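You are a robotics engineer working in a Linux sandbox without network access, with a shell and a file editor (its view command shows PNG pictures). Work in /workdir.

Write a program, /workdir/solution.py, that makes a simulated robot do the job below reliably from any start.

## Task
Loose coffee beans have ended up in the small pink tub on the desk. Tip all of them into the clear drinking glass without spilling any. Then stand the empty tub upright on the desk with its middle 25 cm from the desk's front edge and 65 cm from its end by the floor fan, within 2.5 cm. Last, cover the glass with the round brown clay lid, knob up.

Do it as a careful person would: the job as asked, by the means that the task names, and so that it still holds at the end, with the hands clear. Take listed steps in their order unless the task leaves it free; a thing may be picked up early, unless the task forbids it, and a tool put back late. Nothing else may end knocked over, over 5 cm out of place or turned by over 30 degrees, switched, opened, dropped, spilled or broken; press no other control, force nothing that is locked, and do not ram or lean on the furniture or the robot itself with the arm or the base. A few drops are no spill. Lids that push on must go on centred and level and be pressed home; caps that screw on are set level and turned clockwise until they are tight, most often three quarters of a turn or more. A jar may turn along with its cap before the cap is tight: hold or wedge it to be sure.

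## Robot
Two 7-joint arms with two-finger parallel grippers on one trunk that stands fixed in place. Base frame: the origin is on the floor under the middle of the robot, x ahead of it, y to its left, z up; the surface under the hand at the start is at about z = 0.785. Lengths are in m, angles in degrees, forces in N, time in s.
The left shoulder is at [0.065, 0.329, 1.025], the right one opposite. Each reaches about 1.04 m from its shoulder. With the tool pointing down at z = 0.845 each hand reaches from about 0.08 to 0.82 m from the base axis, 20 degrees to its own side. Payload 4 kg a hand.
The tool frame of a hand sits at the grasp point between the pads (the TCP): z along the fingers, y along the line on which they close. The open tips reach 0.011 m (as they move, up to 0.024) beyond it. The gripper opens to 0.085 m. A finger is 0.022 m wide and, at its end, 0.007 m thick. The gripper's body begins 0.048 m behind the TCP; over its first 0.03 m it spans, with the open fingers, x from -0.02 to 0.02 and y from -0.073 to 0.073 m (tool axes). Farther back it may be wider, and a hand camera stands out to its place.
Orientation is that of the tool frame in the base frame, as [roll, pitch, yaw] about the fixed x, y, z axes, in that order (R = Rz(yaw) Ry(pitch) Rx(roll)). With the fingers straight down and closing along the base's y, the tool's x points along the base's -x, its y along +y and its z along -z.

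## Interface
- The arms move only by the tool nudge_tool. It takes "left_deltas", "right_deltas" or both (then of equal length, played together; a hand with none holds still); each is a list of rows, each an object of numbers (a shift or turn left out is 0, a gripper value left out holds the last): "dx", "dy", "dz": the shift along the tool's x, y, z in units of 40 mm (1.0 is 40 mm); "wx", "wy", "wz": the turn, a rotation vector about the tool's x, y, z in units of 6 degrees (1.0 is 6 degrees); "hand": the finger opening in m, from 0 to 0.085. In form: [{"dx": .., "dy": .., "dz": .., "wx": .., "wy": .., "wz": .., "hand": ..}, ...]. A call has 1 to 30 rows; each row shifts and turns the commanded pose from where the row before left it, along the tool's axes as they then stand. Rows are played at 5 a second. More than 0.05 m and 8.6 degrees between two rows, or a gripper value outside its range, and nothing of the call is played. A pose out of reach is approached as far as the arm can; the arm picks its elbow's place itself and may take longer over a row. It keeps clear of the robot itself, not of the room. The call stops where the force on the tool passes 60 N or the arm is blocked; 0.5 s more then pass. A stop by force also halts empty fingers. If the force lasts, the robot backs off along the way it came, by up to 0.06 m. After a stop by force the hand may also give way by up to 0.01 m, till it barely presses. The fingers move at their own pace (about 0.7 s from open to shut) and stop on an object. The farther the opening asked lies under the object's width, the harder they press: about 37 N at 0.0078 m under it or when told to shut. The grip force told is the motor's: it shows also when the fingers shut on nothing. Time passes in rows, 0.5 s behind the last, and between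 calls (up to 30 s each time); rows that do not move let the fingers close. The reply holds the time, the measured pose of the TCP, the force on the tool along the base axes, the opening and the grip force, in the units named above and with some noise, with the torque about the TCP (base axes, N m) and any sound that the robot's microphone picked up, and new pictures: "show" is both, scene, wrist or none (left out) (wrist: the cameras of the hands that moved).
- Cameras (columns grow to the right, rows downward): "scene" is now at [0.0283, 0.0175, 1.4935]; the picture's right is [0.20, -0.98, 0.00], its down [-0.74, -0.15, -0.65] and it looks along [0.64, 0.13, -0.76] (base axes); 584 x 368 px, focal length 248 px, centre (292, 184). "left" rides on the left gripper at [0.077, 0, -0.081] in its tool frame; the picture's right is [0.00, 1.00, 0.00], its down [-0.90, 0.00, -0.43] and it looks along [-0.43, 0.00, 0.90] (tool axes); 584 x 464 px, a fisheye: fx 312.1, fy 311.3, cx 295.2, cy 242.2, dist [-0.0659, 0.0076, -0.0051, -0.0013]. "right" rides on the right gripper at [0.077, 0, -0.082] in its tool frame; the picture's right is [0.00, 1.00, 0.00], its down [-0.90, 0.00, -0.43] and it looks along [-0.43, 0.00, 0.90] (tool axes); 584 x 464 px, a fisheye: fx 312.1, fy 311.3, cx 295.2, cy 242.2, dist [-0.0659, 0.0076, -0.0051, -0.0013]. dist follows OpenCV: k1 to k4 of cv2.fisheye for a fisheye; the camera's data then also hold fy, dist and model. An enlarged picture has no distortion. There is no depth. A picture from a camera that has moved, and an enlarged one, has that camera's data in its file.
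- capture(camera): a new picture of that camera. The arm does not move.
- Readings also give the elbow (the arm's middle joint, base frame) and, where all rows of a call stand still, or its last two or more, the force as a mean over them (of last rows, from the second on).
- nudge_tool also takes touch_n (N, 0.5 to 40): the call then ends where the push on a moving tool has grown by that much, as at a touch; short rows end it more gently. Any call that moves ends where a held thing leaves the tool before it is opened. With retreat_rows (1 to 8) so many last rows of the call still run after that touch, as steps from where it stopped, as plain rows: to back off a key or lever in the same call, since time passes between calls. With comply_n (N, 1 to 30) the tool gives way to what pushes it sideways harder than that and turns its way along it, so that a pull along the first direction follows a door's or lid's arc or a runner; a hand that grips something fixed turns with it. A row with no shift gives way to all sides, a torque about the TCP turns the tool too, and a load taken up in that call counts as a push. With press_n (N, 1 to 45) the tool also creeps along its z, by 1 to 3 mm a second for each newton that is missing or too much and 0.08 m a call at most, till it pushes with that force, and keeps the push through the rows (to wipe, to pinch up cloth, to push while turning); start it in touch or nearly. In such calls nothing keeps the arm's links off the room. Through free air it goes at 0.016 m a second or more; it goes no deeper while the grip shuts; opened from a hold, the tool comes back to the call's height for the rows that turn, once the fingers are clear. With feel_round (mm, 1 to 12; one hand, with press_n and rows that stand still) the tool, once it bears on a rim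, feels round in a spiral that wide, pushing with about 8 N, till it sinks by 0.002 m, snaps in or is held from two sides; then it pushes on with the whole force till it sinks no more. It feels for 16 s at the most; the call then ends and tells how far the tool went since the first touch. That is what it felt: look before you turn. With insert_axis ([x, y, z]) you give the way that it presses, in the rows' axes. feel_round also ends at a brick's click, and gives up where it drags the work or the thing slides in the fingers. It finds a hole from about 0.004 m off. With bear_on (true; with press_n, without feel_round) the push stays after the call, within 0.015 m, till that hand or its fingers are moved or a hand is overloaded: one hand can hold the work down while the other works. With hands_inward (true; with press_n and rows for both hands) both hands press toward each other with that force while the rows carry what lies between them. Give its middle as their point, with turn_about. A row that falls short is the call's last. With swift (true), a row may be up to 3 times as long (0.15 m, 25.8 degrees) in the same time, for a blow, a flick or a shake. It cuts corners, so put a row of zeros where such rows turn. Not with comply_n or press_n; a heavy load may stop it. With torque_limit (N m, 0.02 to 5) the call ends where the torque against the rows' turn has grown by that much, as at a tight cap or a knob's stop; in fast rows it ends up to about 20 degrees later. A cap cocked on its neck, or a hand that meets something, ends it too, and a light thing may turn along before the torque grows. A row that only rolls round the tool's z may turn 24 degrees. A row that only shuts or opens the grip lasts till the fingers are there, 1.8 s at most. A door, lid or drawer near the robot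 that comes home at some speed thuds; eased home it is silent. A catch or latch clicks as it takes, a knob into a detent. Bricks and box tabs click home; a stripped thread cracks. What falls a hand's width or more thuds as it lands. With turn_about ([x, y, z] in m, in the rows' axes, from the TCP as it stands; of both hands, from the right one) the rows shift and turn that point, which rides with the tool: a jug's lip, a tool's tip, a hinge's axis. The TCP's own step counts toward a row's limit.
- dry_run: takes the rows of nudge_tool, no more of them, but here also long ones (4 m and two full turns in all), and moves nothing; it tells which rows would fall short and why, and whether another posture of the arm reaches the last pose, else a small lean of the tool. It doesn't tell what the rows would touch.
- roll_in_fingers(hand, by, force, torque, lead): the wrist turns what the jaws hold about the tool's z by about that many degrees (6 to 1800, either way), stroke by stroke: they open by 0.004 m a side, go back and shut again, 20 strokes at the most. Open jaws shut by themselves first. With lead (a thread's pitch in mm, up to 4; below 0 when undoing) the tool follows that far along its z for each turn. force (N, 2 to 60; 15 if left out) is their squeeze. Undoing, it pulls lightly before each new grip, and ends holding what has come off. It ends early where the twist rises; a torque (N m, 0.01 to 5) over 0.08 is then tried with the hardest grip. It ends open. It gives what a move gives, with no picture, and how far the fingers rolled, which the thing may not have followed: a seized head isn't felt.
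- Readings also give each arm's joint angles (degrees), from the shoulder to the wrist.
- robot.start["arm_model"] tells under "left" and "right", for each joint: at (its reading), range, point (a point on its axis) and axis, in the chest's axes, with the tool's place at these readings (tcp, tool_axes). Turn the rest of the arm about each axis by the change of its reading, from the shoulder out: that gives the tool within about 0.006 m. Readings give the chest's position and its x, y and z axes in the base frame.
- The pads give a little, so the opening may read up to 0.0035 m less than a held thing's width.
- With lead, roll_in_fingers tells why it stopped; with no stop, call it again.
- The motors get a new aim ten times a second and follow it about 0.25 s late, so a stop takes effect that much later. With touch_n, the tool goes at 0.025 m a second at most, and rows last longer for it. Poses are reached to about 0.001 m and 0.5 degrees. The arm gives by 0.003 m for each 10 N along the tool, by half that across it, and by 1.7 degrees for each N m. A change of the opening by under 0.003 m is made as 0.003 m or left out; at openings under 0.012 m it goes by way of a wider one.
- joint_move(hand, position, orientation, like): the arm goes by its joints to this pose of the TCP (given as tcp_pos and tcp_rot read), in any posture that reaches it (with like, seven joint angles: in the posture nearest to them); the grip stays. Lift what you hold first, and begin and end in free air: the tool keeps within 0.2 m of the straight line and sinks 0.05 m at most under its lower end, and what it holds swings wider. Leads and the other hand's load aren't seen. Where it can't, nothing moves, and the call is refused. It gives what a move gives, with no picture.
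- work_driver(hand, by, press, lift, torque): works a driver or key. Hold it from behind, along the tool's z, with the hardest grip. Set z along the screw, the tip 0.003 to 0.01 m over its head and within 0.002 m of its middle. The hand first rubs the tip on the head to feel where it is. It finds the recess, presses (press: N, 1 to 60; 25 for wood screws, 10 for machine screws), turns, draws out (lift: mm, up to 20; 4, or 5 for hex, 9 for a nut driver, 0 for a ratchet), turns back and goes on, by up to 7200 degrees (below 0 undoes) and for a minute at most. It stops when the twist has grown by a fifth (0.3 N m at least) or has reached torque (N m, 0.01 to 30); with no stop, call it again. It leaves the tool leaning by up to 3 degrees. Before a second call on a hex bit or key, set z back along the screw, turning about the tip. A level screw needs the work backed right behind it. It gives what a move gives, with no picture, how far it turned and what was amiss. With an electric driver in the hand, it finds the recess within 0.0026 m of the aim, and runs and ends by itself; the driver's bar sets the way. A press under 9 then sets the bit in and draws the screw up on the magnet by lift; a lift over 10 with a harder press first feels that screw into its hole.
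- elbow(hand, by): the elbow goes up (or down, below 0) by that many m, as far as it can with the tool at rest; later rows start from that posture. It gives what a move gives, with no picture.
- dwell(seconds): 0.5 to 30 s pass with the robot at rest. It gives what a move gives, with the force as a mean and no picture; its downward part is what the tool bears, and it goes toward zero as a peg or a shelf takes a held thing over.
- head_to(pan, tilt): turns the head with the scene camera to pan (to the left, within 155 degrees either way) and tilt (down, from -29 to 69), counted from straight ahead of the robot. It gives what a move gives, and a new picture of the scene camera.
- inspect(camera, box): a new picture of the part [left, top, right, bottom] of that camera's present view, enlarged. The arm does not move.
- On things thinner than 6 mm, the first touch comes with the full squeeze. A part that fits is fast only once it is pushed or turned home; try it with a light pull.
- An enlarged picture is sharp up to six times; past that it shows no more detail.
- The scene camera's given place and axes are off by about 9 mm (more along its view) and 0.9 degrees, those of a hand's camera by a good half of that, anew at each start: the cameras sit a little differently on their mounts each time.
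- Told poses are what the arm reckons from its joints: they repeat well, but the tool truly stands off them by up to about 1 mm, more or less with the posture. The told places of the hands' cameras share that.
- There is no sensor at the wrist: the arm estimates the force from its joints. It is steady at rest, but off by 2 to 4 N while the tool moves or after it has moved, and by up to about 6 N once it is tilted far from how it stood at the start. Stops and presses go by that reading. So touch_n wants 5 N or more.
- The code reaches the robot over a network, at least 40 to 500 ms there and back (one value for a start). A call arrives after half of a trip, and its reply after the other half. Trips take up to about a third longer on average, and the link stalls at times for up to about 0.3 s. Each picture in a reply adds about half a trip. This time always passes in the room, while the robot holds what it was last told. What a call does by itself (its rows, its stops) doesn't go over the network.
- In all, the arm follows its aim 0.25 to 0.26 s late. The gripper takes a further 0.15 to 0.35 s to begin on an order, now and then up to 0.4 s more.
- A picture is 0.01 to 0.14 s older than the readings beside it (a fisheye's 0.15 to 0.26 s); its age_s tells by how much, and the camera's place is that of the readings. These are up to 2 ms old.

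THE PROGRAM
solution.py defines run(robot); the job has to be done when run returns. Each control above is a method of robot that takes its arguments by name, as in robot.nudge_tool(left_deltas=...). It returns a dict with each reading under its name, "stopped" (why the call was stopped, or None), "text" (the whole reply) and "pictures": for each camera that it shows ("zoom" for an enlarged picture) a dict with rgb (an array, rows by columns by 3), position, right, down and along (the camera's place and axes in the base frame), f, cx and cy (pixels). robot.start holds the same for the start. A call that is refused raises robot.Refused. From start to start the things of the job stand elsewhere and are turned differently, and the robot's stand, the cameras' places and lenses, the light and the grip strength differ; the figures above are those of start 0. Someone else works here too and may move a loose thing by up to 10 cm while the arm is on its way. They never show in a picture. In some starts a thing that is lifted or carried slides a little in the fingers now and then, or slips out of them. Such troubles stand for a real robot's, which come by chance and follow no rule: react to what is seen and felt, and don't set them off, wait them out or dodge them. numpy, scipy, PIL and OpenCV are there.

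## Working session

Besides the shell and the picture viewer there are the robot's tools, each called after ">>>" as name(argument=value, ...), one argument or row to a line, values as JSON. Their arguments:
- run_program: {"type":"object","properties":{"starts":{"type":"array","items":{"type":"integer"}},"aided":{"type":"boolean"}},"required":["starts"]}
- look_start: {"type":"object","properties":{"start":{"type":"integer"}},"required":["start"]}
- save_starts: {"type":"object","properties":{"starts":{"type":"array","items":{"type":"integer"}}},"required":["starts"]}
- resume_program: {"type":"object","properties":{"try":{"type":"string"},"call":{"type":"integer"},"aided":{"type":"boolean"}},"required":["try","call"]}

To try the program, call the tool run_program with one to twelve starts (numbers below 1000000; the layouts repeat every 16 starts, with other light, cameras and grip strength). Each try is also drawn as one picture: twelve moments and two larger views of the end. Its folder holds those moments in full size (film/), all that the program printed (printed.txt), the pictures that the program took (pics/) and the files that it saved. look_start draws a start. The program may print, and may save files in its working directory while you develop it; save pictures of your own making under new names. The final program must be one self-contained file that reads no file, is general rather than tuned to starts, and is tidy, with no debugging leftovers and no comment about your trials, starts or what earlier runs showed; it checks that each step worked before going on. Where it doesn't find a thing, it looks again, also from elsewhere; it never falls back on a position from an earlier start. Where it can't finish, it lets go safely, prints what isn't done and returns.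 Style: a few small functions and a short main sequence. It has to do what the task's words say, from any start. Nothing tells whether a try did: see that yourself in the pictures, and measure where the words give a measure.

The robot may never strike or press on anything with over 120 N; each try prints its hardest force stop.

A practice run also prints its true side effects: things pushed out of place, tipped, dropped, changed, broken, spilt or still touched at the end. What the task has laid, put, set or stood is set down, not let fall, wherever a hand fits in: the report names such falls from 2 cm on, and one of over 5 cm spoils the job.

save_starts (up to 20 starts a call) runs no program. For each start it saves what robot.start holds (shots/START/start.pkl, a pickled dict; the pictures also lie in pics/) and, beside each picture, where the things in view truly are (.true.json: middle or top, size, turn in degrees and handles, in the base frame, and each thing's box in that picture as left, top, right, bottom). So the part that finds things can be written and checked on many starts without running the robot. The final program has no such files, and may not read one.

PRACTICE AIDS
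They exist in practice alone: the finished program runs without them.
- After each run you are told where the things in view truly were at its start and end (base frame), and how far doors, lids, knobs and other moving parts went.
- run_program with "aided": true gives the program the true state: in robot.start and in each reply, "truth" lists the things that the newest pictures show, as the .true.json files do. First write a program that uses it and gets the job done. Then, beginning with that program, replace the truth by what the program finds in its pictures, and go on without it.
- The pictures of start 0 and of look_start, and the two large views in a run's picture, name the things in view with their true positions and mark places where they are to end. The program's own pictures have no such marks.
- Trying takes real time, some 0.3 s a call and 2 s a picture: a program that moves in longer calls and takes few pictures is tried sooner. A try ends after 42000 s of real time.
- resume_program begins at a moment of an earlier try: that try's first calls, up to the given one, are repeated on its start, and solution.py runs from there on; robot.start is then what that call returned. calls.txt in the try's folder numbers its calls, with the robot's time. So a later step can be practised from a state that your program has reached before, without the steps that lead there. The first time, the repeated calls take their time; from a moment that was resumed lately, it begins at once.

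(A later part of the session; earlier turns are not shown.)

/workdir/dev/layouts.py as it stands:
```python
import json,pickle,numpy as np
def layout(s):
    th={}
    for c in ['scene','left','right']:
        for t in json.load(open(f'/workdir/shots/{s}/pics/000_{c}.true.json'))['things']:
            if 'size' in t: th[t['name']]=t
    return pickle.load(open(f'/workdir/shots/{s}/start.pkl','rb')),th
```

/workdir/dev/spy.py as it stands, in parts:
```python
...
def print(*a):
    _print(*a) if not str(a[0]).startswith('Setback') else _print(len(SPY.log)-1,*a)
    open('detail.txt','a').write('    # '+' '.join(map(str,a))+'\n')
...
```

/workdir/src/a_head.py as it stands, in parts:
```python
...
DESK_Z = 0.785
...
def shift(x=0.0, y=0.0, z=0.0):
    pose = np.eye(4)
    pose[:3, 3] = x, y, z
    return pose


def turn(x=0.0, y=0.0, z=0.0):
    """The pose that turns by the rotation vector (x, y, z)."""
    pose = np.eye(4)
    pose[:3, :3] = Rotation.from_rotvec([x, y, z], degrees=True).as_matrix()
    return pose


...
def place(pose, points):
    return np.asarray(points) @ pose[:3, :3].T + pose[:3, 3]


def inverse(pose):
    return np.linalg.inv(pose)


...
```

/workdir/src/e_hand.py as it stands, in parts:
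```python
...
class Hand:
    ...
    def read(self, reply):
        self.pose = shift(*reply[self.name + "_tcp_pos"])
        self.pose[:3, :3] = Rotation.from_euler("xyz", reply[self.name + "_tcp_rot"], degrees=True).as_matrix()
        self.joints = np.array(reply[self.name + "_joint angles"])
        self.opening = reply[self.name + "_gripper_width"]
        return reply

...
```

```bash
cd /workdir && cat src/g_main.py; cat dev/spy.py; cat dev/lib.py; cat dev/build.sh
```

```text
# ---------------------------------------------------------------- taking and setting down

def confirm(job, thing, leeway):
    """Look that a thing stands where the plan has it."""
    planned = thing.pose
    thing.missing = not job.look(thing)
    far, turned = apart(planned, thing.pose)
    if thing.missing or far > leeway or turned > 8:
        raise Setback(f"the {thing.name} is not where it was expected")


def grasps(thing, grips):
    """For each grip, the keys that come up to it and lift."""
    return [[pose @ shift(z=-STAND_OFF), pose, shift(z=LIFT) @ pose] for pose in (thing.pose @ grip for grip in grips)]


def take(job, thing, grips, prices):
    """Pick a thing up with the cheapest of these grips, looking all the way that it is still there."""
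    hand = job.hand
    grip = grips[job.go(grasps(thing, grips), prices, but=(thing, job.glass) if thing.floor() else (thing,))]
    confirm(job, thing, 0.015)
    hand.move([thing.pose @ grip @ shift(z=-0.04)], length=0.01)
    confirm(job, thing, 0.008)
    hand.move([thing.pose @ grip], length=0.004, touch_n=10)
    confirm(job, thing, 0.005)
    hand.grip(0.0)
    if not thing.width / 2 < hand.opening < thing.width + 0.004:
        hand.grip(OPEN)
        raise Setback(f"the fingers missed the {thing.name}")
    job.load, job.held, hand.trail = thing, inverse(grip), []
    hand.move([shift(z=LIFT) @ hand.pose], length=0.008)
    hand.trail = []
    job.look()


def bring(job, sites, prices, back=0.0, but=()):
    """Carry the load toward the cheapest of these sites, to stop over it or short of it by back.

    Gives the pose in which the load is to stand there.
    """
    poses = [site @ shift(z=job.load.pose_z) @ turn(z=yaw) for site in sites for yaw in HEADINGS]
    tasks = []
    for pose in poses:
        tool = pose @ inverse(job.held)
        way = tool[:3, 2] + tool[:3, 0]
        short = -back * way[:2] / np.linalg.norm(way[:2])
        tasks.append([shift(*short, LIFT) @ tool, shift(z=LIFT) @ tool, tool, tool @ shift(z=-STAND_OFF)])
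    return poses[job.go(tasks, np.repeat(prices, len(HEADINGS)), but)]


def set_down(job, pose, base=None):
    """Lower the load to its place till it touches, look that all is as planned, let go and draw back."""
    hand, thing, under = job.hand, job.load, base and base.pose
    job.look()
    goal = pose @ inverse(job.held)
    hand.move([shift(z=0.006) @ goal], length=0.008)
    if not hand.feel([shift(z=-0.012) @ goal], length=0.001, touch_n=5):
        raise Setback(f"the {thing.name} found nothing to stand on")
    job.look(base)
    far, turned = apart(hand.pose @ job.held, pose)
    if far > 0.009 or turned > 10 or base and apart(base.pose, under)[0] > 0.009:
        raise Setback(f"the {thing.name} did not come down on its place")
    hand.grip(OPEN)
    job.load, thing.pose, hand.trail = None, pose, [hand.pose @ shift(z=-STAND_OFF)]
    hand.retrace()
    confirm(job, thing, 0.008)


def put_aside(job):
    """Stand the load on the desk: where it came from, or else near the tub's spot."""
    if job.load:
        sites = [job.desk @ shift(SPOT[0], SPOT[1] + aside) for aside in (0, -0.12, 0.12)]
        set_down(job, bring(job, [shift(*job.load.pose[:2, 3], DESK_Z), *sites], [0, 10, 20, 20]))


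def recover(job):
    """Back out of a step that went wrong, minding that the load may have slipped out."""
    hand, thing = job.hand, job.load
    if thing and not job.holds():
        left = hand.pose @ job.held
        floor = GLASS_HEIGHT * (thing is job.lid and left[2, 3] > DESK_Z + GLASS_HEIGHT)
        thing.pose = shift(*left[:2, 3], DESK_Z + floor + thing.pose_z) @ turn(z=yaw_of(left))
        thing.missing, job.load, hand.trail = True, None, [hand.pose @ shift(z=-0.04)]
    hand.retrace()
    if not job.load:
        hand.grip(OPEN)


# ---------------------------------------------------------------- the steps of the job

def survey(job):
    """Look over the desk: calibrate the camera and find the desk's edges, the lamp and the things."""
    hand, side = job.hand, np.sign(job.hand.arm.shoulder[1])
    job.idle.swing_to(shift(0.25, -0.55 * side, 1.2) @ aim(180, 0), job.idle.joints)
    hand.grip(OPEN)
    desk = job.desk @ shift(*job.random.uniform(-0.02, 0.02, 3))
    right, left = (desk @ shift(0.09, y, 0.31) @ aim(0, 30) for y in (0.44, 0.8))
    ahead = desk @ shift(0.08, 0.65 - 0.1 * side, 0.43) @ aim(14 * side, 70)
    raw = []
    for pose in (right @ turn(z=-30), right @ turn(z=30), ahead, left @ turn(z=30), left @ turn(z=-30)):
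        hand.swing_to(pose)
        raw.append(hand.look())
    job.mount = calibrate(raw, job.desk)
    bare = ground(job.desk, np.arange(0.02, 0.3, 0.01), np.arange(0.1, 0.9, 0.01))
    job.wood = np.nanmedian([view.corrected(job.mount).at(bare)[:2] for view in raw], (0, 2, 3))
    views = [view.corrected(job.mount, job.wood) for view in raw]
    job.desk, fits, _ = fit(views, job.desk, desk_shape, wood_edge, [0.05, 0.05, 0, 0, 0, 3], 0.04)
    if fits < 0.5:
        job.desk = rough_desk(views)
        raise Setback("the desk's edges are not where they seemed to be")
    job.lamp = find_lamp(views[2], job.desk)
    for thing in job.things:
        thing.pose = max((thing.find(view, job.desk) for view in views), key=lambda found: found[1])[0]
        thing.missing = thing.pose is None
    for thing in job.things:
        job.locate(thing)


def pouring_prices(job, grips):
    """For each of the handiest grips on the tub, what the best pours with it cost."""
    hand, tasks, obstacles = job.hand, grasps(job.tub, grips), job.obstacles([job.tub])
    costs, postures = rate(hand.arm, hand.joints, [[hand.pose]] * len(tasks), tasks, obstacles, None, blind=True)
    prices = np.full(len(grips), 1000.0)
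    for i in np.argsort(costs)[:min(10, np.isfinite(costs).sum())]:
        held = inverse(grips[i])
        ways = pours(job.glass.pose, held)[1]
        pour_costs = rate(hand.arm, postures[i], [tasks[i][-1:]] * len(ways), ways, obstacles,
                          place(held, job.tub.body), blind=True)[0]
        prices[i] = np.minimum(np.sort(pour_costs)[:3], min(pour_costs.min() + 15, prices[i])).mean()
    return prices


def beans_left(job):
    """Whether the last picture shows a dark bean in the held tub."""
    opening = job.view.cover(place(job.hand.pose @ job.held, tub_ring(0.0, 0.01)[0] * 0.95))
    light = np.where(opening, job.view.colour[..., 2], np.nan)
    dark = (light < np.nanpercentile(light, 75) - 1.1).astype(np.uint8)
    return cv2.erode(dark, np.ones((5, 5), np.uint8)).any()


def tip_beans(job):
    """Tip the tub over the glass, stage by stage, till it is empty."""
    hand, tub, glass = job.hand, job.tub, job.glass
    job.locate(glass)
    if not job.load:
        job.locate(tub)
        take(job, tub, tub_grips(), pouring_prices(job, tub_grips()))
    styles, tasks = pours(glass.pose, job.held)
    style = styles[job.go(tasks)]
    confirm(job, glass, 0.015)

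    def tip(first, last, pace):
        hand.move(pour_poses(glass.pose, job.held, *style, np.linspace(first, last, 5)), length=0.015, angle=pace)

    for first, last, pace in ((0, 45, 4.0), (45, 70, 2.0)):
        tip(first, last, pace)
        confirm(job, glass, 0.012)
    for first, last in ((70, 85), (85, 100), (100, 115), (115, LAST_TILT)):
        under = glass.pose
        tip(first, last, 1.5)
        job.look()
        if glass.pose is not under:
            raise Setback("the glass has been moved")
    if beans_left(job):
        for _ in range(3):
            tip(LAST_TILT, 115, 8.0)
            tip(115, LAST_TILT, 8.0)
        job.look()
        if beans_left(job):
            raise Setback("there are still beans in the tub")
    hand.retrace()


def stand_tub(job):
    """Stand the tub on its spot, unless it is seen standing there."""
    tub, spot = job.tub, job.desk @ shift(*SPOT)
    if not job.load:
        tub.missing = True
        job.locate(tub)
        if apart(tub.pose, spot @ shift(z=TUB_HEIGHT))[0] < 0.018:
            return
        take(job, tub, tub_grips(), 0.0)
    sites = [spot] + [spot @ shift(x, y) for x, y, _ in circle(0.013, 0, 4)]
    set_down(job, bring(job, sites, [0, 30, 30, 30, 30]))


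def cover_glass(job):
    """Lay the lid on the glass, unless it is seen lying there."""
    glass, lid = job.glass, job.lid
    if not job.load:
        job.locate(lid)
        if glass.pose is not None and apart(lid.pose, glass.pose @ shift(z=GLASS_HEIGHT + KNOB_Z))[0] < 0.008:
            return
        grips = [(heading, tilt) for heading in HEADINGS for tilt in (12, 22, 32)]
        take(job, lid, [knob_grip(*grip) for grip in grips], np.array([tilt / 10 for _, tilt in grips]))
    job.locate(glass)
    planned = glass.pose
    pose = bring(job, [planned @ shift(z=GLASS_HEIGHT)], [0], back=0.09, but=[glass])
    confirm(job, glass, 0.015)
    pose = glass.pose @ inverse(planned) @ pose
    job.hand.move([shift(z=0.02) @ pose @ inverse(job.held)])
    set_down(job, pose, base=glass)


def attempt(job, step):
    """Do a step, anew after each setback and with a new grip after several. Tells whether it got done."""
    for failures in range(10):
        try:
            if failures:
                recover(job)
            if failures in (4, 7):
                put_aside(job)
            step(job)
            return True
        except (Setback, job.hand.robot.Refused) as setback:
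            print(f"Setback: {setback}.")
    return False


def let_go(job):
    """Free the hand: put the load aside, or else lower it till it stands."""
    if not attempt(job, put_aside) and job.load:
        job.hand.feel([shift(z=DESK_Z - job.hand.pose[2, 3]) @ job.hand.pose], length=0.004, touch_n=5)
        job.hand.grip(OPEN)
        job.hand.feel([job.hand.pose @ shift(z=-STAND_OFF)])


def run(robot):
    job = Job(robot)
    to_do = [(survey, "find the things"), (tip_beans, "tip the beans into the glass"),
             (stand_tub, "stand the tub on its spot"), (cover_glass, "cover the glass"),
             (stand_tub, "see that the tub still stands on its spot")]
    while to_do and attempt(job, to_do[0][0]):
        to_do.pop(0)
    if to_do:
        recover(job)
        let_go(job)
    print("Not done: " + "; ".join(words for _, words in to_do) + "." if to_do else "Done.")

# ---- development harness
import pickle as _pk, traceback as _tb, time as _time
np.set_printoptions(suppress=True,linewidth=200,legacy='1.25')
class Spy:
    def __init__(s,robot):
        s._r=robot; s.start=robot.start; s.Refused=robot.Refused; s.log=[('start',{},robot.start)]; s.truth={}; s.was={}; s.free=True; s.looks=[]
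        s.note(robot.start)
    def note(s,r):
        s.fresh={t['name']:t for t in r.get('truth',[]) or []}; s.truth.update(s.fresh)
        s.last=r
    def __getattr__(s,n):
        f=getattr(s._r,n)
        def g(**k):
            r=f(**k); s.log.append((n,k,r)); s.note(r)
            if r.get('stopped') and 'as was asked' not in r['stopped']: print('call',len(s.log)-1,n,'STOP',r['stopped'][:70])
            for nm in _NAMES.values():
                t=s.fresh.get(nm); o=s.was.get(nm)
                if t and o and r['left_gripper_width']>.03 and r['right_gripper_width']>.03 and s.free and np.linalg.norm(np.subtract(t['centre'],o['centre']))>.003: print('call',len(s.log)-1,'MOVED',nm,o['centre'],t['centre'])
                elif t and o and nm=='drinking glass' and np.linalg.norm(np.subtract(t['centre'],o['centre']))>.0025: print('call',len(s.log)-1,'MOVED',nm,o['centre'],t['centre'])
                if t: s.was[nm]=t
            s.free=r['left_gripper_width']>.03 and r['right_gripper_width']>.03
            g=s.fresh.get('drinking glass')
            if g and g.get('tilt',0)>0: print('call',len(s.log)-1,'GLASS TILT',g['tilt'])
            snd=[l[:150] for l in r['text'].split('\n') if l and not l.startswith(('left_','right_','chest','head','t:','left joints','right joints','stopped'))]
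            if snd: print('call',len(s.log)-1,snd)
            return r
        return g
_NAMES={'tub':'clip tub','glass':'drinking glass','lid':'teapot lid'}
_MID={'tub':-0.0275,'glass':0.06,'lid':0.015-0.026}
def _report(job,tag,seen):
    o=f'{len(SPY.log)-1:3d} t{SPY.last["t"]:.0f} {tag}:'
    for th in job.things:
        P=job.hand.pose@job.held if th is job.load else th.pose
        if th is not job.load and th not in seen: continue
        if P is None: o+=f' {th.name} none'; continue
        c=place(P,[0,0,_MID[th.name]]); t=SPY.truth.get(_NAMES[th.name])
        o+=f' {th.name}{"*" if th is job.load else ""}'
        if t and 'centre' in t: o+='e'+str(((c-t['centre'])*1000).round().astype(int).tolist()).replace(' ','')
        else: o+=str((place(inverse(job.desk),c)*1000).round().astype(int).tolist()).replace(' ','')
        if th is job.load:
            o+=f' tilt {np.degrees(np.arccos(min(P[2,2],1))):.0f}'+(f'/{t.get("tilt")}' if t else '')+f' fit {getattr(job,"dbg",0):.2f} w{job.hand.opening*1000:.0f}'
    open('detail.txt','a').write(o+'\n')
    if 'survey' in tag: print(o)
_look=Job.look
def _look2(job,*a,**k):
    old={t.name:t.pose for t in job.things}
    before=dict(call=len(SPY.log),mount=job.mount,wood=job.wood,desk=job.desk,lamp=job.lamp,held=job.held,load=job.load and job.load.name,poses={t.name:(t.pose,t.missing) for t in job.things},name=job.hand.name)
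    SPY.looks.append(before)
    out=_look(job,*a,**k); seen=[t for t in job.things if t.pose is not old[t.name]]
    f=sys._getframe(1); tag=f.f_code.co_name+('/'+f.f_back.f_code.co_name if f.f_code.co_name in('confirm','locate') else '')
    _report(job,tag+(' BEANS' if job.load is job.tub and beans_left(job) else ''),seen)
    before['after']=dict(held=job.held,poses={t.name:t.pose for t in seen})
    return out
Job.look=_look2
_print=print
def print(*a):
    _print(*a) if not str(a[0]).startswith('Setback') else _print(len(SPY.log)-1,*a)
    open('detail.txt','a').write('    # '+' '.join(map(str,a))+'\n')
_survey=survey
def survey(job):
    _survey(job); _report(job,'survey '+job.hand.name+f' spot {place(job.desk,[*SPOT,0])[:2].round(4)}',job.things)
import sys
_run=run
def run(robot):
    global SPY
    SPY=Spy(robot)
    try: _run(SPY)
    finally: _pk.dump(SPY.log,open('log.pkl','wb')); _pk.dump(SPY.looks,open('looks.pkl','wb'))
import sys,pickle,glob,os,time
sys.path.insert(0,'/workdir/dev')
from layouts import layout
for n in sorted(glob.glob('/workdir/src/*.py')):
    if 'main' not in n: exec(compile(open(n).read(),n,'exec'))
def load_run(d):
    log=pickle.load(open(f'{d}/log.pkl','rb')); s=int(d.split('start')[-1])
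    st,th=layout(s%16)
    D=th['near desk']; desk=shift(*D['centre'][:2],DESK_Z)@turn(z=D['yaw'])@shift(-.3525,-.635)
    name='right' if s%16==1 else 'left'
    pics=[r['pictures'][name] for n,k,r in log if name in r.get('pictures',{})]
    return log,th,desk,name,pics
def save(name,ims,cols=None,scale=1):
    ims=[np.nan_to_num(i).clip(0,255).astype(np.uint8) for i in ims]; ims=[np.dstack([i]*3) if i.ndim==2 else i for i in ims]
    cols=cols or len(ims); h=max(i.shape[0] for i in ims); w=max(i.shape[1] for i in ims)
    M=np.zeros((h*((len(ims)+cols-1)//cols),w*cols,3),np.uint8)
    for k,i in enumerate(ims): M[k//cols*h:k//cols*h+i.shape[0],k%cols*w:k%cols*w+i.shape[1]]=i
    if scale!=1: M=cv2.resize(M,None,fx=scale,fy=scale,interpolation=cv2.INTER_AREA if scale<1 else cv2.INTER_CUBIC)
    cv2.imwrite('/workdir/pics/'+name,M[...,::-1])
def tool_of(r,name):
    T=shift(*r[name+'_tcp_pos']); T[:3,:3]=Rotation.from_euler('xyz',r[name+'_tcp_rot'],degrees=True).as_matrix(); return T
def mkview(r,name,mount=np.eye(4),wood=(0,0),slack=.001):
    v=View(r['pictures'][name],tool_of(r,name),r[name+'_gripper_width']).corrected(mount,wood,slack); v.rgb=r['pictures'][name]['rgb']
    return v
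def looks(d):
    log=pickle.load(open(f'{d}/log.pkl','rb'))
    for L in pickle.load(open(f'{d}/looks.pkl','rb')):
        if L['call']>=len(log): continue
        r=log[L['call']][2]; v=mkview(r,L['name'],L['mount'],L['wood']); T={t.name:t for t in loose_things()}
        for n,(p,f) in L['poses'].items(): T[n].pose=p
        yield L,r,v,T
def look_at(d,call): return next(x for x in looks(d) if x[0]['call']==call)
def replies(log,name): return [r for n,k,r in log if name in r.get('pictures',{})]
def wood_of(views,desk):
    g=ground(desk,np.arange(0.02,.3,.01),np.arange(.1,.9,.01))
    return np.nanmedian(np.concatenate([v.at(g)[:2].reshape(2,-1) for v in views],1),1)
def truths(th):
    return dict(tub=shift(*th['clip tub']['centre'][:2],.84)@turn(z=th['clip tub']['yaw']),glass=shift(*th['drinking glass']['centre'][:2],DESK_Z),lid=shift(*th['teapot lid']['centre'][:2],DESK_Z+KNOB_Z))
np.set_printoptions(suppress=True,linewidth=200,legacy='1.25')
def overlay(v,ptsets,scale=4,margin=15,gain=1.6,img=None):
    P=[v.project(p) for p in ptsets]; A=np.concatenate(P); lo=np.maximum(A.min(0).astype(int)-margin,0); hi=np.minimum(A.max(0).astype(int)+margin,v.rgb.shape[1::-1])
    src=v.rgb*gain if img is None else np.dstack([np.nan_to_num(img)]*3)
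    im=cv2.resize(src[lo[1]:hi[1],lo[0]:hi[0]].clip(0,255).astype(np.uint8),None,fx=scale,fy=scale,interpolation=cv2.INTER_CUBIC)
    for p,c in zip(P,[(0,255,0),(255,255,0),(0,255,255),(255,0,0)]):
        for q in (p-lo+.5)*scale-.5: cv2.circle(im,tuple(q.round().astype(int).tolist()),1,c,-1)
    return im
#!/bin/bash
# usage: build.sh [dev main file ...]  -> solution.py with the spy; "final" -> clean file
cd /workdir
if [ "$1" = final ]; then cat src/*.py > solution.py
else cat src/*.py "$@" dev/spy.py > solution.py; fi
python3 -m py_compile solution.py && wc -l solution.py
```

```bash
cd /workdir && cat runs/017_start39/detail.txt; cat runs/017_start39/printed.txt | head -60; cat dev/timeline.py; cat dev/layouts.py; cat dev/plantest.py
```

```text
 12 t52 survey left spot [0.6994 0.1413]: tube[-1,2,1] glasse[-1,0,0] lide[-1,1,0]
    #  12 t52 survey left spot [0.6994 0.1413]: tube[-1,2,1] glasse[-1,0,0] lide[-1,1,0]
 14 t66 confirm/take: tube[0,0,1]
 16 t68 confirm/take: tube[0,0,1]
 18 t72 confirm/take: tube[0,-1,1]
    # call 21 nudge_tool STOP stopped in row 1 (left hand): the held thing left the tool; the comman
    # Setback: the tub is not in the fingers as it should be.
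 25 t84 locate/tip_beans: tube[-1,1,1]
 27 t88 confirm/take: tube[-1,0,1]
 29 t91 confirm/take: tube[-1,1,1]
 31 t94 confirm/take: tube[-1,1,1]
 34 t98 take BEANS: tub*e[1,2,-1] tilt 1/0 fit 1.00 w3
 36 t107 confirm/tip_beans BEANS: tub*e[0,-1,-1] tilt 4/4 fit 1.00 w3 glasse[-2,1,0]
 38 t112 confirm/tip_beans BEANS: tub*e[-1,0,0] tilt 45/45 fit 1.00 w3 glasse[-1,0,0]
 40 t118 confirm/tip_beans BEANS: tub*e[-2,-1,-3] tilt 69/70 fit 1.00 w3 glasse[-1,0,0]
 42 t123 tip_beans BEANS: tub*e[0,0,0] tilt 87/86 fit 0.97 w3
 44 t127 tip_beans BEANS: tub*e[0,1,0] tilt 101/100 fit 1.00 w3
 46 t131 tip_beans BEANS: tub*e[-2,-1,-1] tilt 114/114 fit 0.97 w3
 48 t136 tip_beans: tub*e[-4,-2,0] tilt 133/134 fit 1.00 w3
 52 t155 set_down: tub*e[0,2,1] tilt 0/1 fit 1.00 w3
 55 t160 set_down: tub*e[0,2,0] tilt 0/1 fit 1.00 w3
 58 t163 confirm/set_down: tube[-1,1,1]
 60 t168 confirm/take: lide[-2,1,0]
    # call 61 MOVED teapot lid [0.498, 0.036, 0.8] [0.525, 0.063, 0.8]
    # call 62 MOVED teapot lid [0.525, 0.063, 0.8] [0.537, 0.076, 0.8]
 62 t170 confirm/take: lide[-1,1,0]
    # Setback: the lid is not where it was expected.
 66 t175 confirm/take: lide[-2,1,0]
 68 t177 confirm/take: lide[-2,1,0]
 70 t180 confirm/take: lide[-2,1,0]
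 73 t184 take: lid*e[-2,1,2] tilt 1/0 fit 1.00 w19
 75 t186 confirm/cover_glass: glasse[-2,2,0] lid*e[-2,2,1] tilt 1/1 fit 1.00 w19
 77 t189 set_down: lid*e[-1,2,2] tilt 2/1 fit 1.00 w19
 80 t193 set_down: lid*e[-1,1,2] tilt 0/2 fit 1.00 w19
 83 t196 confirm/set_down: lide[-2,1,0]
 85 t200 locate/stand_tub: tube[-2,1,1]
    # Done.
 12 t52 survey left spot [0.6994 0.1413]: tube[-1,2,1] glasse[-1,0,0] lide[-1,1,0]
call 21 nudge_tool STOP stopped in row 1 (left hand): the held thing left the tool; the comman
21 Setback: the tub is not in the fingers as it should be.
call 61 MOVED teapot lid [0.498, 0.036, 0.8] [0.525, 0.063, 0.8]
call 62 MOVED teapot lid [0.525, 0.063, 0.8] [0.537, 0.076, 0.8]
62 Setback: the lid is not where it was expected.
Done.
exec(open('/workdir/dev/lib.py').read())
log=pickle.load(open(sys.argv[1]+'/log.pkl','rb'))
last={}
for i,(n,k,r) in enumerate(log):
    name='left' if 'right_deltas' not in k and k.get('hand')!='right' else 'right'
    o=f"{i} t{r['t']:.1f} {n[:5]} {len(k.get(name+'_deltas',[]))} {r[name+'_tcp_pos']} w{r[name+'_gripper_width']*1000:.1f} F{r[name+'_ft_force']} {'PIC' if r.get('pictures') else ''} {(r.get('stopped') or '')[:40]}"
    for t in r.get('truth',[]) or []:
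        if t['name'] in('clip tub','drinking glass','teapot lid'):
            v=(t['centre'],t.get('yaw'),t.get('tilt'))
            if last.get(t['name'])!=v: o+=f" | {t['name'].split()[-1]} {v}"
            last[t['name']]=v
    print(o)
import json,pickle,numpy as np
def layout(s):
    th={}
    for c in ['scene','left','right']:
        for t in json.load(open(f'/workdir/shots/{s}/pics/000_{c}.true.json'))['things']:
            if 'size' in t: th[t['name']]=t
    return pickle.load(open(f'/workdir/shots/{s}/start.pkl','rb')),th
import sys,time
sys.path.insert(0,'/workdir/dev')
from layouts import layout
exec(''.join(open(f'/workdir/src/{n}.py').read() for n in ['a_head','b_arm','d_geom']))
TP=np.array([(x * TUB_HALF[0], y * TUB_HALF[1], z) for x in np.linspace(-1, 1, 7) for y in np.linspace(-1, 1, 5) for z in (0, -TUB_HEIGHT) if 1 in (abs(x), abs(y))])
def table(s,jit,seed):
    st,th=layout(s); rs=np.random.default_rng(seed)
    D=th['near desk']; desk=shift(*D['centre'][:2],DESK_Z)@turn(z=D['yaw'])@shift(-.3525,-.635)
    J=lambda:shift(*rs.uniform(-jit,jit,2))
    tub=J()@shift(*th['clip tub']['centre'][:2],.84)@turn(z=D['yaw']); glass=J()@shift(*th['drinking glass']['centre'][:2],DESK_Z); lid=J()@shift(*th['teapot lid']['centre'][:2],DESK_Z)
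    name='right' if s==1 else 'left'; arm=Arm(st,name)
    lamp=[[*p[:2],p[2],p[2],0,r] for p,r in zip(place(desk@shift(.375,.72,.35),SHADE_BALLS[:,:3]),SHADE_BALLS[:,3])]+[[0,0,0,1.6,.08,0]]
    obs=lamp+[post(glass,.034,.12),post(lid,.041,.03)]
    T=desk@shift(.09,.8,.33)@aim(-15,30); q0=arm.posture(T)
    grips=[tub@g for g in tub_grips()]; t0=time.time()
    c,Q=rate(arm,q0,[[T]]*len(grips),[[g@shift(z=-.07),g,shift(z=.03)@g] for g in grips],obs,None,blind=True)
    out=f"{s} glass {(np.linalg.inv(desk)@glass)[:2,3].round(2)} tub {(np.linalg.inv(desk)@tub)[:2,3].round(2)} "
    for i in np.argsort(c)[:min(6,np.isfinite(c).sum())]:
        g=grips[i]; held=inverse(g)@tub; styles,tasks=pours(glass,held)
        cc,_=rate(arm,Q[i],[[shift(z=.03)@g]]*len(tasks),tasks,obs,place(held,TP),blind=True)
        out+=f' q{i//8}s{i//4%2}t{i%4}:{c[i]:.0f}+'+(f'{cc.min():.0f}/{np.isfinite(cc).sum()}({styles[cc.argmin()][0]},{styles[cc.argmin()][1]:.0f})' if np.isfinite(cc.min()) else 'X')
    print(out,f'{time.time()-t0:.0f}s',flush=True)
for s in map(int,sys.argv[3:] or range(16)): table(s,float(sys.argv[1]),s+int(sys.argv[2]))
```

View /workdir/start0/pics/000_scene.png

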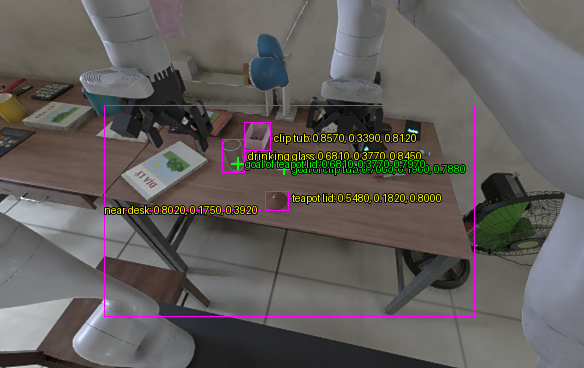

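```bash
cd /workdir && cat > dev/clutter.py <<'EOF'
exec(open('/workdir/dev/lib.py').read())
allth={}
for s in range(16):
    st,th=layout(s)
    D=th['near desk']; desk=shift(*D['centre'][:2],DESK_Z)@turn(z=D['yaw'])@shift(-.3525,-.635)
    o=f"{s:2d} desk {desk[:2,3].round(2)} yaw {D['yaw']:4.0f} "
    for n in ('clip tub','drinking glass','teapot lid'):
        t=th[n]; o+=f" {n.split()[-1]} {place(inverse(desk),t['centre'])[:2].round(2)}"+(f" y{t['yaw']-D['yaw']:.0f}" if n=='clip tub' else '')
    print(o)
    for n,t in th.items():
        if n not in ('clip tub','drinking glass','teapot lid','near desk'): allth.setdefault(n,[]).append((s,place(inverse(desk),t['centre']).round(2).tolist(),t['size'],t.get('yaw',0)-D['yaw']))
for n,l in allth.items(): print(n,len(l),l[:3])
EOF
python3 dev/clutter.py; python3 - <<'EOF'
import pickle
log=pickle.load(open('/workdir/runs/017_start39/log.pkl','rb'))
seen={}
for i,(n,k,r) in enumerate(log):
    for t in r.get('truth',[]) or []:
        v=(t.get('centre'),t.get('yaw'),t.get('size'))
        if t['name'] not in('clip tub','teapot lid') and seen.get(t['name'])!=v: print(i,t['name'],v)
        seen[t['name']]=v
EOF
```

```text
 0 desk [ 0.45 -0.46] yaw    0  tub [0.41 0.8 ] y0 glass [0.23 0.84] lid [0.1  0.64]
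 1 desk [-0.08 -0.71] yaw  -45  tub [0.33 0.63] y0 glass [0.12 0.72] lid [0.14 0.37]
 2 desk [ 0.45 -0.51] yaw    0  tub [0.51 0.71] y0 glass [0.21 0.86] lid [0.07 0.36]
 3 desk [ 0.5  -0.51] yaw    0  tub [0.37 0.85] y0 glass [0.17 0.82] lid [0.09 0.29]
 4 desk [ 0.45 -0.51] yaw    0  tub [0.48 0.84] y0 glass [0.12 0.66] lid [0.21 0.51]
 5 desk [ 0.71 -0.08] yaw   45  tub [0.41 0.87] y0 glass [0.15 0.89] lid [0.07 0.45]
 6 desk [ 0.45 -0.51] yaw    0  tub [0.37 0.61] y0 glass [0.07 0.82] lid [0.08 0.5 ]
 7 desk [ 0.45 -0.51] yaw    0  tub [0.47 0.65] y0 glass [0.06 0.67] lid [0.05 0.55]
 8 desk [ 0.45 -0.51] yaw    0  tub [0.35 0.77] y0 glass [0.06 0.86] lid [0.22 0.5 ]
 9 desk [ 0.45 -0.46] yaw    0  tub [0.39 0.69] y0 glass [0.06 0.87] lid [0.2  0.46]
10 desk [ 0.45 -0.46] yaw    0  tub [0.46 0.7 ] y0 glass [0.15 0.87] lid [0.04 0.31]
11 desk [ 0.45 -0.51] yaw    0  tub [0.44 0.88] y0 glass [0.14 0.86] lid [0.06 0.36]
12 desk [ 0.5  -0.46] yaw    0  tub [0.43 0.7 ] y0 glass [0.21 0.87] lid [0.07 0.68]
13 desk [ 0.45 -0.46] yaw    0  tub [0.51 0.89] y0 glass [0.05 0.74] lid [0.12 0.44]
14 desk [ 0.5  -0.51] yaw    0  tub [0.37 0.64] y0 glass [0.23 0.84] lid [0.11 0.38]
15 desk [ 0.45 -0.46] yaw    0  tub [0.41 0.89] y0 glass [0.05 0.78] lid [0.12 0.64]
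ballpoint pen 1 [(1, [0.34, 0.37, 0.01], [0.14, 0.01, 0.01], 65.0)]
0 drinking glass ([0.508, 0.157, 0.845], 60.0, [0.068, 0.065, 0.12])
0 near desk ([0.802, 0.125, 0.392], 0.0, [0.705, 1.27, 0.785])
3 ballpoint pen ([0.785, -0.14, 0.79], 65.0, [0.14, 0.01, 0.01])
3 ballpoint pen ([0.75, -0.28, 0.79], 110.0, [0.14, 0.01, 0.01])
3 study lamp shade ([0.84, 0.198, 1.136], None, None)
4 ballpoint pen ([0.785, -0.14, 0.79], 65.0, [0.14, 0.01, 0.01])
4 ballpoint pen ([0.75, -0.28, 0.79], 110.0, [0.14, 0.01, 0.01])
5 ballpoint pen ([0.785, -0.14, 0.79], 65.0, [0.14, 0.01, 0.01])
5 ballpoint pen ([0.75, -0.28, 0.79], 110.0, [0.14, 0.01, 0.01])
6 ballpoint pen ([0.785, -0.14, 0.79], 65.0, [0.14, 0.01, 0.01])
6 ballpoint pen ([0.75, -0.28, 0.79], 110.0, [0.14, 0.01, 0.01])
9 school atlas ([0.615, 0.6, 0.792], 62.0, [0.19, 0.265, 0.014])
13 clock winding key ([1.014, 0.008, 0.853], None, None)
13 alarm clock ([0.98, -0.02, 0.869], -50.0, [0.11, 0.07, 0.168])
13 wooden toy house ([1.098, 0.36, 0.976], 0.0, [0.068, 0.084, 0.082])
13 ballpoint pen ([0.785, -0.14, 0.79], 65.0, [0.14, 0.01, 0.01])
13 tape roll ([0.965, -0.14, 0.8], -47.0, [0.06, 0.06, 0.03])
13 mobile phone ([0.9, -0.2, 0.789], 20.0, [0.072, 0.148, 0.009])
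13 clock speaker ([1.115, -0.12, 0.897], 0.0, [0.075, 0.16, 0.225])
13 school book ([0.925, 0.58, 0.812], -6.0, [0.17, 0.24, 0.011])
13 school book ([0.933, 0.59, 0.801], -1.0, [0.17, 0.24, 0.011])
13 school book ([0.925, 0.6, 0.79], 4.0, [0.17, 0.24, 0.011])
13 desk organiser ([1.1, 0.54, 0.86], -90.0, [0.5, 0.1, 0.15])
14 school book ([0.925, 0.58, 0.812], -6.0, [0.17, 0.24, 0.011])
14 school book ([0.933, 0.59, 0.801], -1.0, [0.17, 0.24, 0.011])
14 school book ([0.925, 0.6, 0.79], 4.0, [0.17, 0.24, 0.011])
15 school book ([0.925, 0.58, 0.812], -6.0, [0.17, 0.24, 0.011])
15 school book ([0.933, 0.59, 0.801], -1.0, [0.17, 0.24, 0.011])
15 school book ([0.925, 0.6, 0.79], 4.0, [0.17, 0.24, 0.011])
16 school book ([0.925, 0.58, 0.812], -6.0, [0.17, 0.24, 0.011])
16 school book ([0.933, 0.59, 0.801], -1.0, [0.17, 0.24, 0.011])
16 school book ([0.925, 0.6, 0.79], 4.0, [0.17, 0.24, 0.011])
17 school book ([0.925, 0.58, 0.812], -6.0, [0.17, 0.24, 0.011])
17 school book ([0.933, 0.59, 0.801], -1.0, [0.17, 0.24, 0.011])
17 school book ([0.925, 0.6, 0.79], 4.0, [0.17, 0.24, 0.011])
18 school book ([0.925, 0.58, 0.812], -6.0, [0.17, 0.24, 0.011])
18 school book ([0.933, 0.59, 0.801], -1.0, [0.17, 0.24, 0.011])
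18 school book ([0.925, 0.6, 0.79], 4.0, [0.17, 0.24, 0.011])
19 school book ([0.925, 0.58, 0.812], -6.0, [0.17, 0.24, 0.011])
19 school book ([0.933, 0.59, 0.801], -1.0, [0.17, 0.24, 0.011])
19 school book ([0.925, 0.6, 0.79], 4.0, [0.17, 0.24, 0.011])
20 school book ([0.925, 0.58, 0.812], -6.0, [0.17, 0.24, 0.011])
20 school book ([0.933, 0.59, 0.801], -1.0, [0.17, 0.24, 0.011])
20 school book ([0.925, 0.6, 0.79], 4.0, [0.17, 0.24, 0.011])
21 school book ([0.925, 0.58, 0.812], -6.0, [0.17, 0.24, 0.011])
21 school book ([0.933, 0.59, 0.801], -1.0, [0.17, 0.24, 0.011])
21 school book ([0.925, 0.6, 0.79], 4.0, [0.17, 0.24, 0.011])
22 school book ([0.925, 0.58, 0.812], -6.0, [0.17, 0.24, 0.011])
22 school book ([0.933, 0.59, 0.801], -1.0, [0.17, 0.24, 0.011])
22 school book ([0.925, 0.6, 0.79], 4.0, [0.17, 0.24, 0.011])
23 school book ([0.925, 0.58, 0.812], -6.0, [0.17, 0.24, 0.011])
23 school book ([0.933, 0.59, 0.801], -1.0, [0.17, 0.24, 0.011])
23 school book ([0.925, 0.6, 0.79], 4.0, [0.17, 0.24, 0.011])
24 ballpoint pen ([0.832, -0.27, 0.79], 90.0, [0.14, 0.01, 0.01])
24 ballpoint pen ([0.75, -0.28, 0.79], 110.0, [0.14, 0.01, 0.01])
24 spectacle case ([1.035, -0.23, 0.805], 0.0, [0.06, 0.14, 0.04])
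24 staple box ([0.83, -0.37, 0.792], 5.0, [0.09, 0.05, 0.014])
25 ballpoint pen ([0.785, -0.14, 0.79], 65.0, [0.14, 0.01, 0.01])
25 ballpoint pen ([0.832, -0.27, 0.79], 90.0, [0.14, 0.01, 0.01])
25 study lamp switch ([1.11, 0.198, 0.812], None, None)
25 ballpoint pen ([0.75, -0.28, 0.79], 110.0, [0.14, 0.01, 0.01])
26 ballpoint pen ([0.785, -0.14, 0.79], 65.0, [0.14, 0.01, 0.01])
26 ballpoint pen ([0.832, -0.27, 0.79], 90.0, [0.14, 0.01, 0.01])
26 ballpoint pen ([0.75, -0.28, 0.79], 110.0, [0.14, 0.01, 0.01])
27 ballpoint pen ([0.785, -0.14, 0.79], 65.0, [0.14, 0.01, 0.01])
27 ballpoint pen ([0.832, -0.27, 0.79], 90.0, [0.14, 0.01, 0.01])
27 ballpoint pen ([0.75, -0.28, 0.79], 110.0, [0.14, 0.01, 0.01])
28 ballpoint pen ([0.785, -0.14, 0.79], 65.0, [0.14, 0.01, 0.01])
28 ballpoint pen ([0.832, -0.27, 0.79], 90.0, [0.14, 0.01, 0.01])
28 ballpoint pen ([0.75, -0.28, 0.79], 110.0, [0.14, 0.01, 0.01])
29 ballpoint pen ([0.785, -0.14, 0.79], 65.0, [0.14, 0.01, 0.01])
29 ballpoint pen ([0.832, -0.27, 0.79], 90.0, [0.14, 0.01, 0.01])
29 ballpoint pen ([0.75, -0.28, 0.79], 110.0, [0.14, 0.01, 0.01])
30 ballpoint pen ([0.785, -0.14, 0.79], 65.0, [0.14, 0.01, 0.01])
30 ballpoint pen ([0.832, -0.27, 0.79], 90.0, [0.14, 0.01, 0.01])
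30 ballpoint pen ([0.75, -0.28, 0.79], 110.0, [0.14, 0.01, 0.01])
31 ballpoint pen ([0.785, -0.14, 0.79], 65.0, [0.14, 0.01, 0.01])
31 ballpoint pen ([0.832, -0.27, 0.79], 90.0, [0.14, 0.01, 0.01])
31 ballpoint pen ([0.75, -0.28, 0.79], 110.0, [0.14, 0.01, 0.01])
32 ballpoint pen ([0.785, -0.14, 0.79], 65.0, [0.14, 0.01, 0.01])
32 ballpoint pen ([0.832, -0.27, 0.79], 90.0, [0.14, 0.01, 0.01])
32 ballpoint pen ([0.75, -0.28, 0.79], 110.0, [0.14, 0.01, 0.01])
33 ballpoint pen ([0.785, -0.14, 0.79], 65.0, [0.14, 0.01, 0.01])
33 ballpoint pen ([0.832, -0.27, 0.79], 90.0, [0.14, 0.01, 0.01])
33 ballpoint pen ([0.75, -0.28, 0.79], 110.0, [0.14, 0.01, 0.01])
34 ballpoint pen ([0.785, -0.14, 0.79], 65.0, [0.14, 0.01, 0.01])
34 ballpoint pen ([0.832, -0.27, 0.79], 90.0, [0.14, 0.01, 0.01])
34 ballpoint pen ([0.75, -0.28, 0.79], 110.0, [0.14, 0.01, 0.01])
43 ballpoint pen ([0.785, -0.14, 0.79], 65.0, [0.14, 0.01, 0.01])
44 drinking glass ([0.508, 0.157, 0.845], 61.0, [0.068, 0.065, 0.12])
46 drinking glass ([0.508, 0.157, 0.845], 60.0, [0.068, 0.065, 0.12])
51 alarm clock ([0.978, -0.041, 0.869], -38.0, [0.11, 0.07, 0.168])
51 ballpoint pen ([0.75, -0.28, 0.79], 110.0, [0.14, 0.01, 0.01])
51 ballpoint pen ([0.832, -0.27, 0.79], 90.0, [0.14, 0.01, 0.01])
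52 ballpoint pen ([0.785, -0.14, 0.79], 65.0, [0.14, 0.01, 0.01])
52 clock winding key ([1.005, -0.007, 0.853], None, None)
52 ballpoint pen ([0.75, -0.28, 0.79], 110.0, [0.14, 0.01, 0.01])
52 ballpoint pen ([0.832, -0.27, 0.79], 90.0, [0.14, 0.01, 0.01])
53 ballpoint pen ([0.785, -0.14, 0.79], 65.0, [0.14, 0.01, 0.01])
53 ballpoint pen ([0.75, -0.28, 0.79], 110.0, [0.14, 0.01, 0.01])
53 ballpoint pen ([0.832, -0.27, 0.79], 90.0, [0.14, 0.01, 0.01])
54 ballpoint pen ([0.785, -0.14, 0.79], 65.0, [0.14, 0.01, 0.01])
54 ballpoint pen ([0.75, -0.28, 0.79], 110.0, [0.14, 0.01, 0.01])
54 ballpoint pen ([0.832, -0.27, 0.79], 90.0, [0.14, 0.01, 0.01])
55 ballpoint pen ([0.785, -0.14, 0.79], 65.0, [0.14, 0.01, 0.01])
55 ballpoint pen ([0.75, -0.28, 0.79], 110.0, [0.14, 0.01, 0.01])
55 ballpoint pen ([0.832, -0.27, 0.79], 90.0, [0.14, 0.01, 0.01])
56 ballpoint pen ([0.785, -0.14, 0.79], 65.0, [0.14, 0.01, 0.01])
56 ballpoint pen ([0.75, -0.28, 0.79], 110.0, [0.14, 0.01, 0.01])
56 ballpoint pen ([0.832, -0.27, 0.79], 90.0, [0.14, 0.01, 0.01])
57 ballpoint pen ([0.785, -0.14, 0.79], 65.0, [0.14, 0.01, 0.01])
57 ballpoint pen ([0.75, -0.28, 0.79], 110.0, [0.14, 0.01, 0.01])
57 ballpoint pen ([0.832, -0.27, 0.79], 90.0, [0.14, 0.01, 0.01])
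58 ballpoint pen ([0.785, -0.14, 0.79], 65.0, [0.14, 0.01, 0.01])
58 ballpoint pen ([0.75, -0.28, 0.79], 110.0, [0.14, 0.01, 0.01])
58 ballpoint pen ([0.832, -0.27, 0.79], 90.0, [0.14, 0.01, 0.01])
59 ballpoint pen ([0.785, -0.14, 0.79], 65.0, [0.14, 0.01, 0.01])
59 ballpoint pen ([0.75, -0.28, 0.79], 110.0, [0.14, 0.01, 0.01])
60 ballpoint pen ([0.785, -0.14, 0.79], 65.0, [0.14, 0.01, 0.01])
60 ballpoint pen ([0.75, -0.28, 0.79], 110.0, [0.14, 0.01, 0.01])
61 ballpoint pen ([0.785, -0.14, 0.79], 65.0, [0.14, 0.01, 0.01])
61 ballpoint pen ([0.75, -0.28, 0.79], 110.0, [0.14, 0.01, 0.01])
62 ballpoint pen ([0.785, -0.14, 0.79], 65.0, [0.14, 0.01, 0.01])
62 ballpoint pen ([0.75, -0.28, 0.79], 110.0, [0.14, 0.01, 0.01])
63 ballpoint pen ([0.785, -0.14, 0.79], 65.0, [0.14, 0.01, 0.01])
63 ballpoint pen ([0.75, -0.28, 0.79], 110.0, [0.14, 0.01, 0.01])
64 ballpoint pen ([0.785, -0.14, 0.79], 65.0, [0.14, 0.01, 0.01])
64 ballpoint pen ([0.75, -0.28, 0.79], 110.0, [0.14, 0.01, 0.01])
65 ballpoint pen ([0.785, -0.14, 0.79], 65.0, [0.14, 0.01, 0.01])
65 ballpoint pen ([0.75, -0.28, 0.79], 110.0, [0.14, 0.01, 0.01])
66 ballpoint pen ([0.785, -0.14, 0.79], 65.0, [0.14, 0.01, 0.01])
66 ballpoint pen ([0.75, -0.28, 0.79], 110.0, [0.14, 0.01, 0.01])
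67 ballpoint pen ([0.785, -0.14, 0.79], 65.0, [0.14, 0.01, 0.01])
67 ballpoint pen ([0.75, -0.28, 0.79], 110.0, [0.14, 0.01, 0.01])
68 ballpoint pen ([0.785, -0.14, 0.79], 65.0, [0.14, 0.01, 0.01])
68 ballpoint pen ([0.75, -0.28, 0.79], 110.0, [0.14, 0.01, 0.01])
69 ballpoint pen ([0.785, -0.14, 0.79], 65.0, [0.14, 0.01, 0.01])
69 ballpoint pen ([0.75, -0.28, 0.79], 110.0, [0.14, 0.01, 0.01])
70 ballpoint pen ([0.785, -0.14, 0.79], 65.0, [0.14, 0.01, 0.01])
70 ballpoint pen ([0.75, -0.28, 0.79], 110.0, [0.14, 0.01, 0.01])
71 ballpoint pen ([0.785, -0.14, 0.79], 65.0, [0.14, 0.01, 0.01])
71 ballpoint pen ([0.75, -0.28, 0.79], 110.0, [0.14, 0.01, 0.01])
72 ballpoint pen ([0.785, -0.14, 0.79], 65.0, [0.14, 0.01, 0.01])
72 ballpoint pen ([0.75, -0.28, 0.79], 110.0, [0.14, 0.01, 0.01])
73 ballpoint pen ([0.785, -0.14, 0.79], 65.0, [0.14, 0.01, 0.01])
73 ballpoint pen ([0.75, -0.28, 0.79], 110.0, [0.14, 0.01, 0.01])
74 ballpoint pen ([0.785, -0.14, 0.79], 65.0, [0.14, 0.01, 0.01])
80 drinking glass ([0.508, 0.157, 0.845], 61.0, [0.068, 0.065, 0.12])
81 drinking glass ([0.508, 0.157, 0.845], 60.0, [0.068, 0.065, 0.12])
```

```bash
cd /workdir && ls runs/017_start39 runs/017_start39/film; cat runs/017_start39/calls.txt | head -90 | cut -c1-160
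```

```text
runs/017_start39:
calls.txt
detail.txt
film
film.png
log.pkl
looks.pkl
pics
printed.txt
solution.py

runs/017_start39/film:
00_0s.png
01_28s.png
02_39s.png
03_65s.png
04_76s.png
05_90s.png
06_106s.png
07_118s.png
08_136s.png
09_163s.png
10_182s.png
11_200s.png
1 13.2 s joint_move
2 14.9 s nudge_tool
3 28.0 s joint_move
4 28.8 s nudge_tool
5 32.6 s joint_move
6 33.4 s nudge_tool
7 38.2 s joint_move
8 39.0 s nudge_tool
9 46.1 s joint_move
10 46.9 s nudge_tool
11 50.7 s joint_move
12 51.5 s nudge_tool
13 65.0 s nudge_tool
14 65.7 s nudge_tool
15 67.3 s nudge_tool
16 68.0 s nudge_tool
17 70.8 s nudge_tool
18 71.5 s nudge_tool
19 73.2 s nudge_tool
20 74.6 s nudge_tool
21 75.0 s nudge_tool
22 76.4 s nudge_tool
23 78.0 s nudge_tool
24 83.5 s nudge_tool
25 84.2 s nudge_tool
26 87.7 s nudge_tool
27 88.5 s nudge_tool
28 90.0 s nudge_tool
29 90.8 s nudge_tool
30 93.5 s nudge_tool
31 94.2 s nudge_tool
32 96.0 s nudge_tool
33 97.3 s nudge_tool
34 98.1 s nudge_tool
35 106.0 s nudge_tool
36 106.8 s nudge_tool
37 111.7 s nudge_tool
38 112.4 s nudge_tool
39 117.3 s nudge_tool
40 118.0 s nudge_tool
41 122.0 s nudge_tool
42 122.8 s nudge_tool
43 126.5 s nudge_tool
44 127.2 s nudge_tool
45 130.5 s nudge_tool
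46 131.3 s nudge_tool
47 135.6 s nudge_tool
48 136.3 s nudge_tool
49 143.0 s nudge_tool
50 146.7 s nudge_tool
51 154.5 s nudge_tool
52 155.3 s nudge_tool
53 156.6 s nudge_tool
54 158.8 s nudge_tool
55 159.6 s nudge_tool
56 161.1 s nudge_tool
57 162.7 s nudge_tool
58 163.4 s nudge_tool
59 167.3 s nudge_tool
60 168.0 s nudge_tool
61 169.3 s nudge_tool
62 170.1 s nudge_tool
63 171.4 s nudge_tool
64 172.4 s nudge_tool
65 173.8 s nudge_tool
66 174.6 s nudge_tool
67 175.8 s nudge_tool
68 176.6 s nudge_tool
69 179.5 s nudge_tool
70 180.2 s nudge_tool
71 181.7 s nudge_tool
72 183.0 s nudge_tool
73 183.8 s nudge_tool
74 185.8 s nudge_tool
75 186.5 s nudge_tool
76 188.0 s nudge_tool
77 188.7 s nudge_tool
78 189.8 s nudge_tool
79 191.8 s nudge_tool
80 192.6 s nudge_tool
81 194.2 s nudge_tool
82 195.7 s nudge_tool
83 196.5 s nudge_tool
84 199.2 s nudge_tool
85 200.0 s nudge_tool
```

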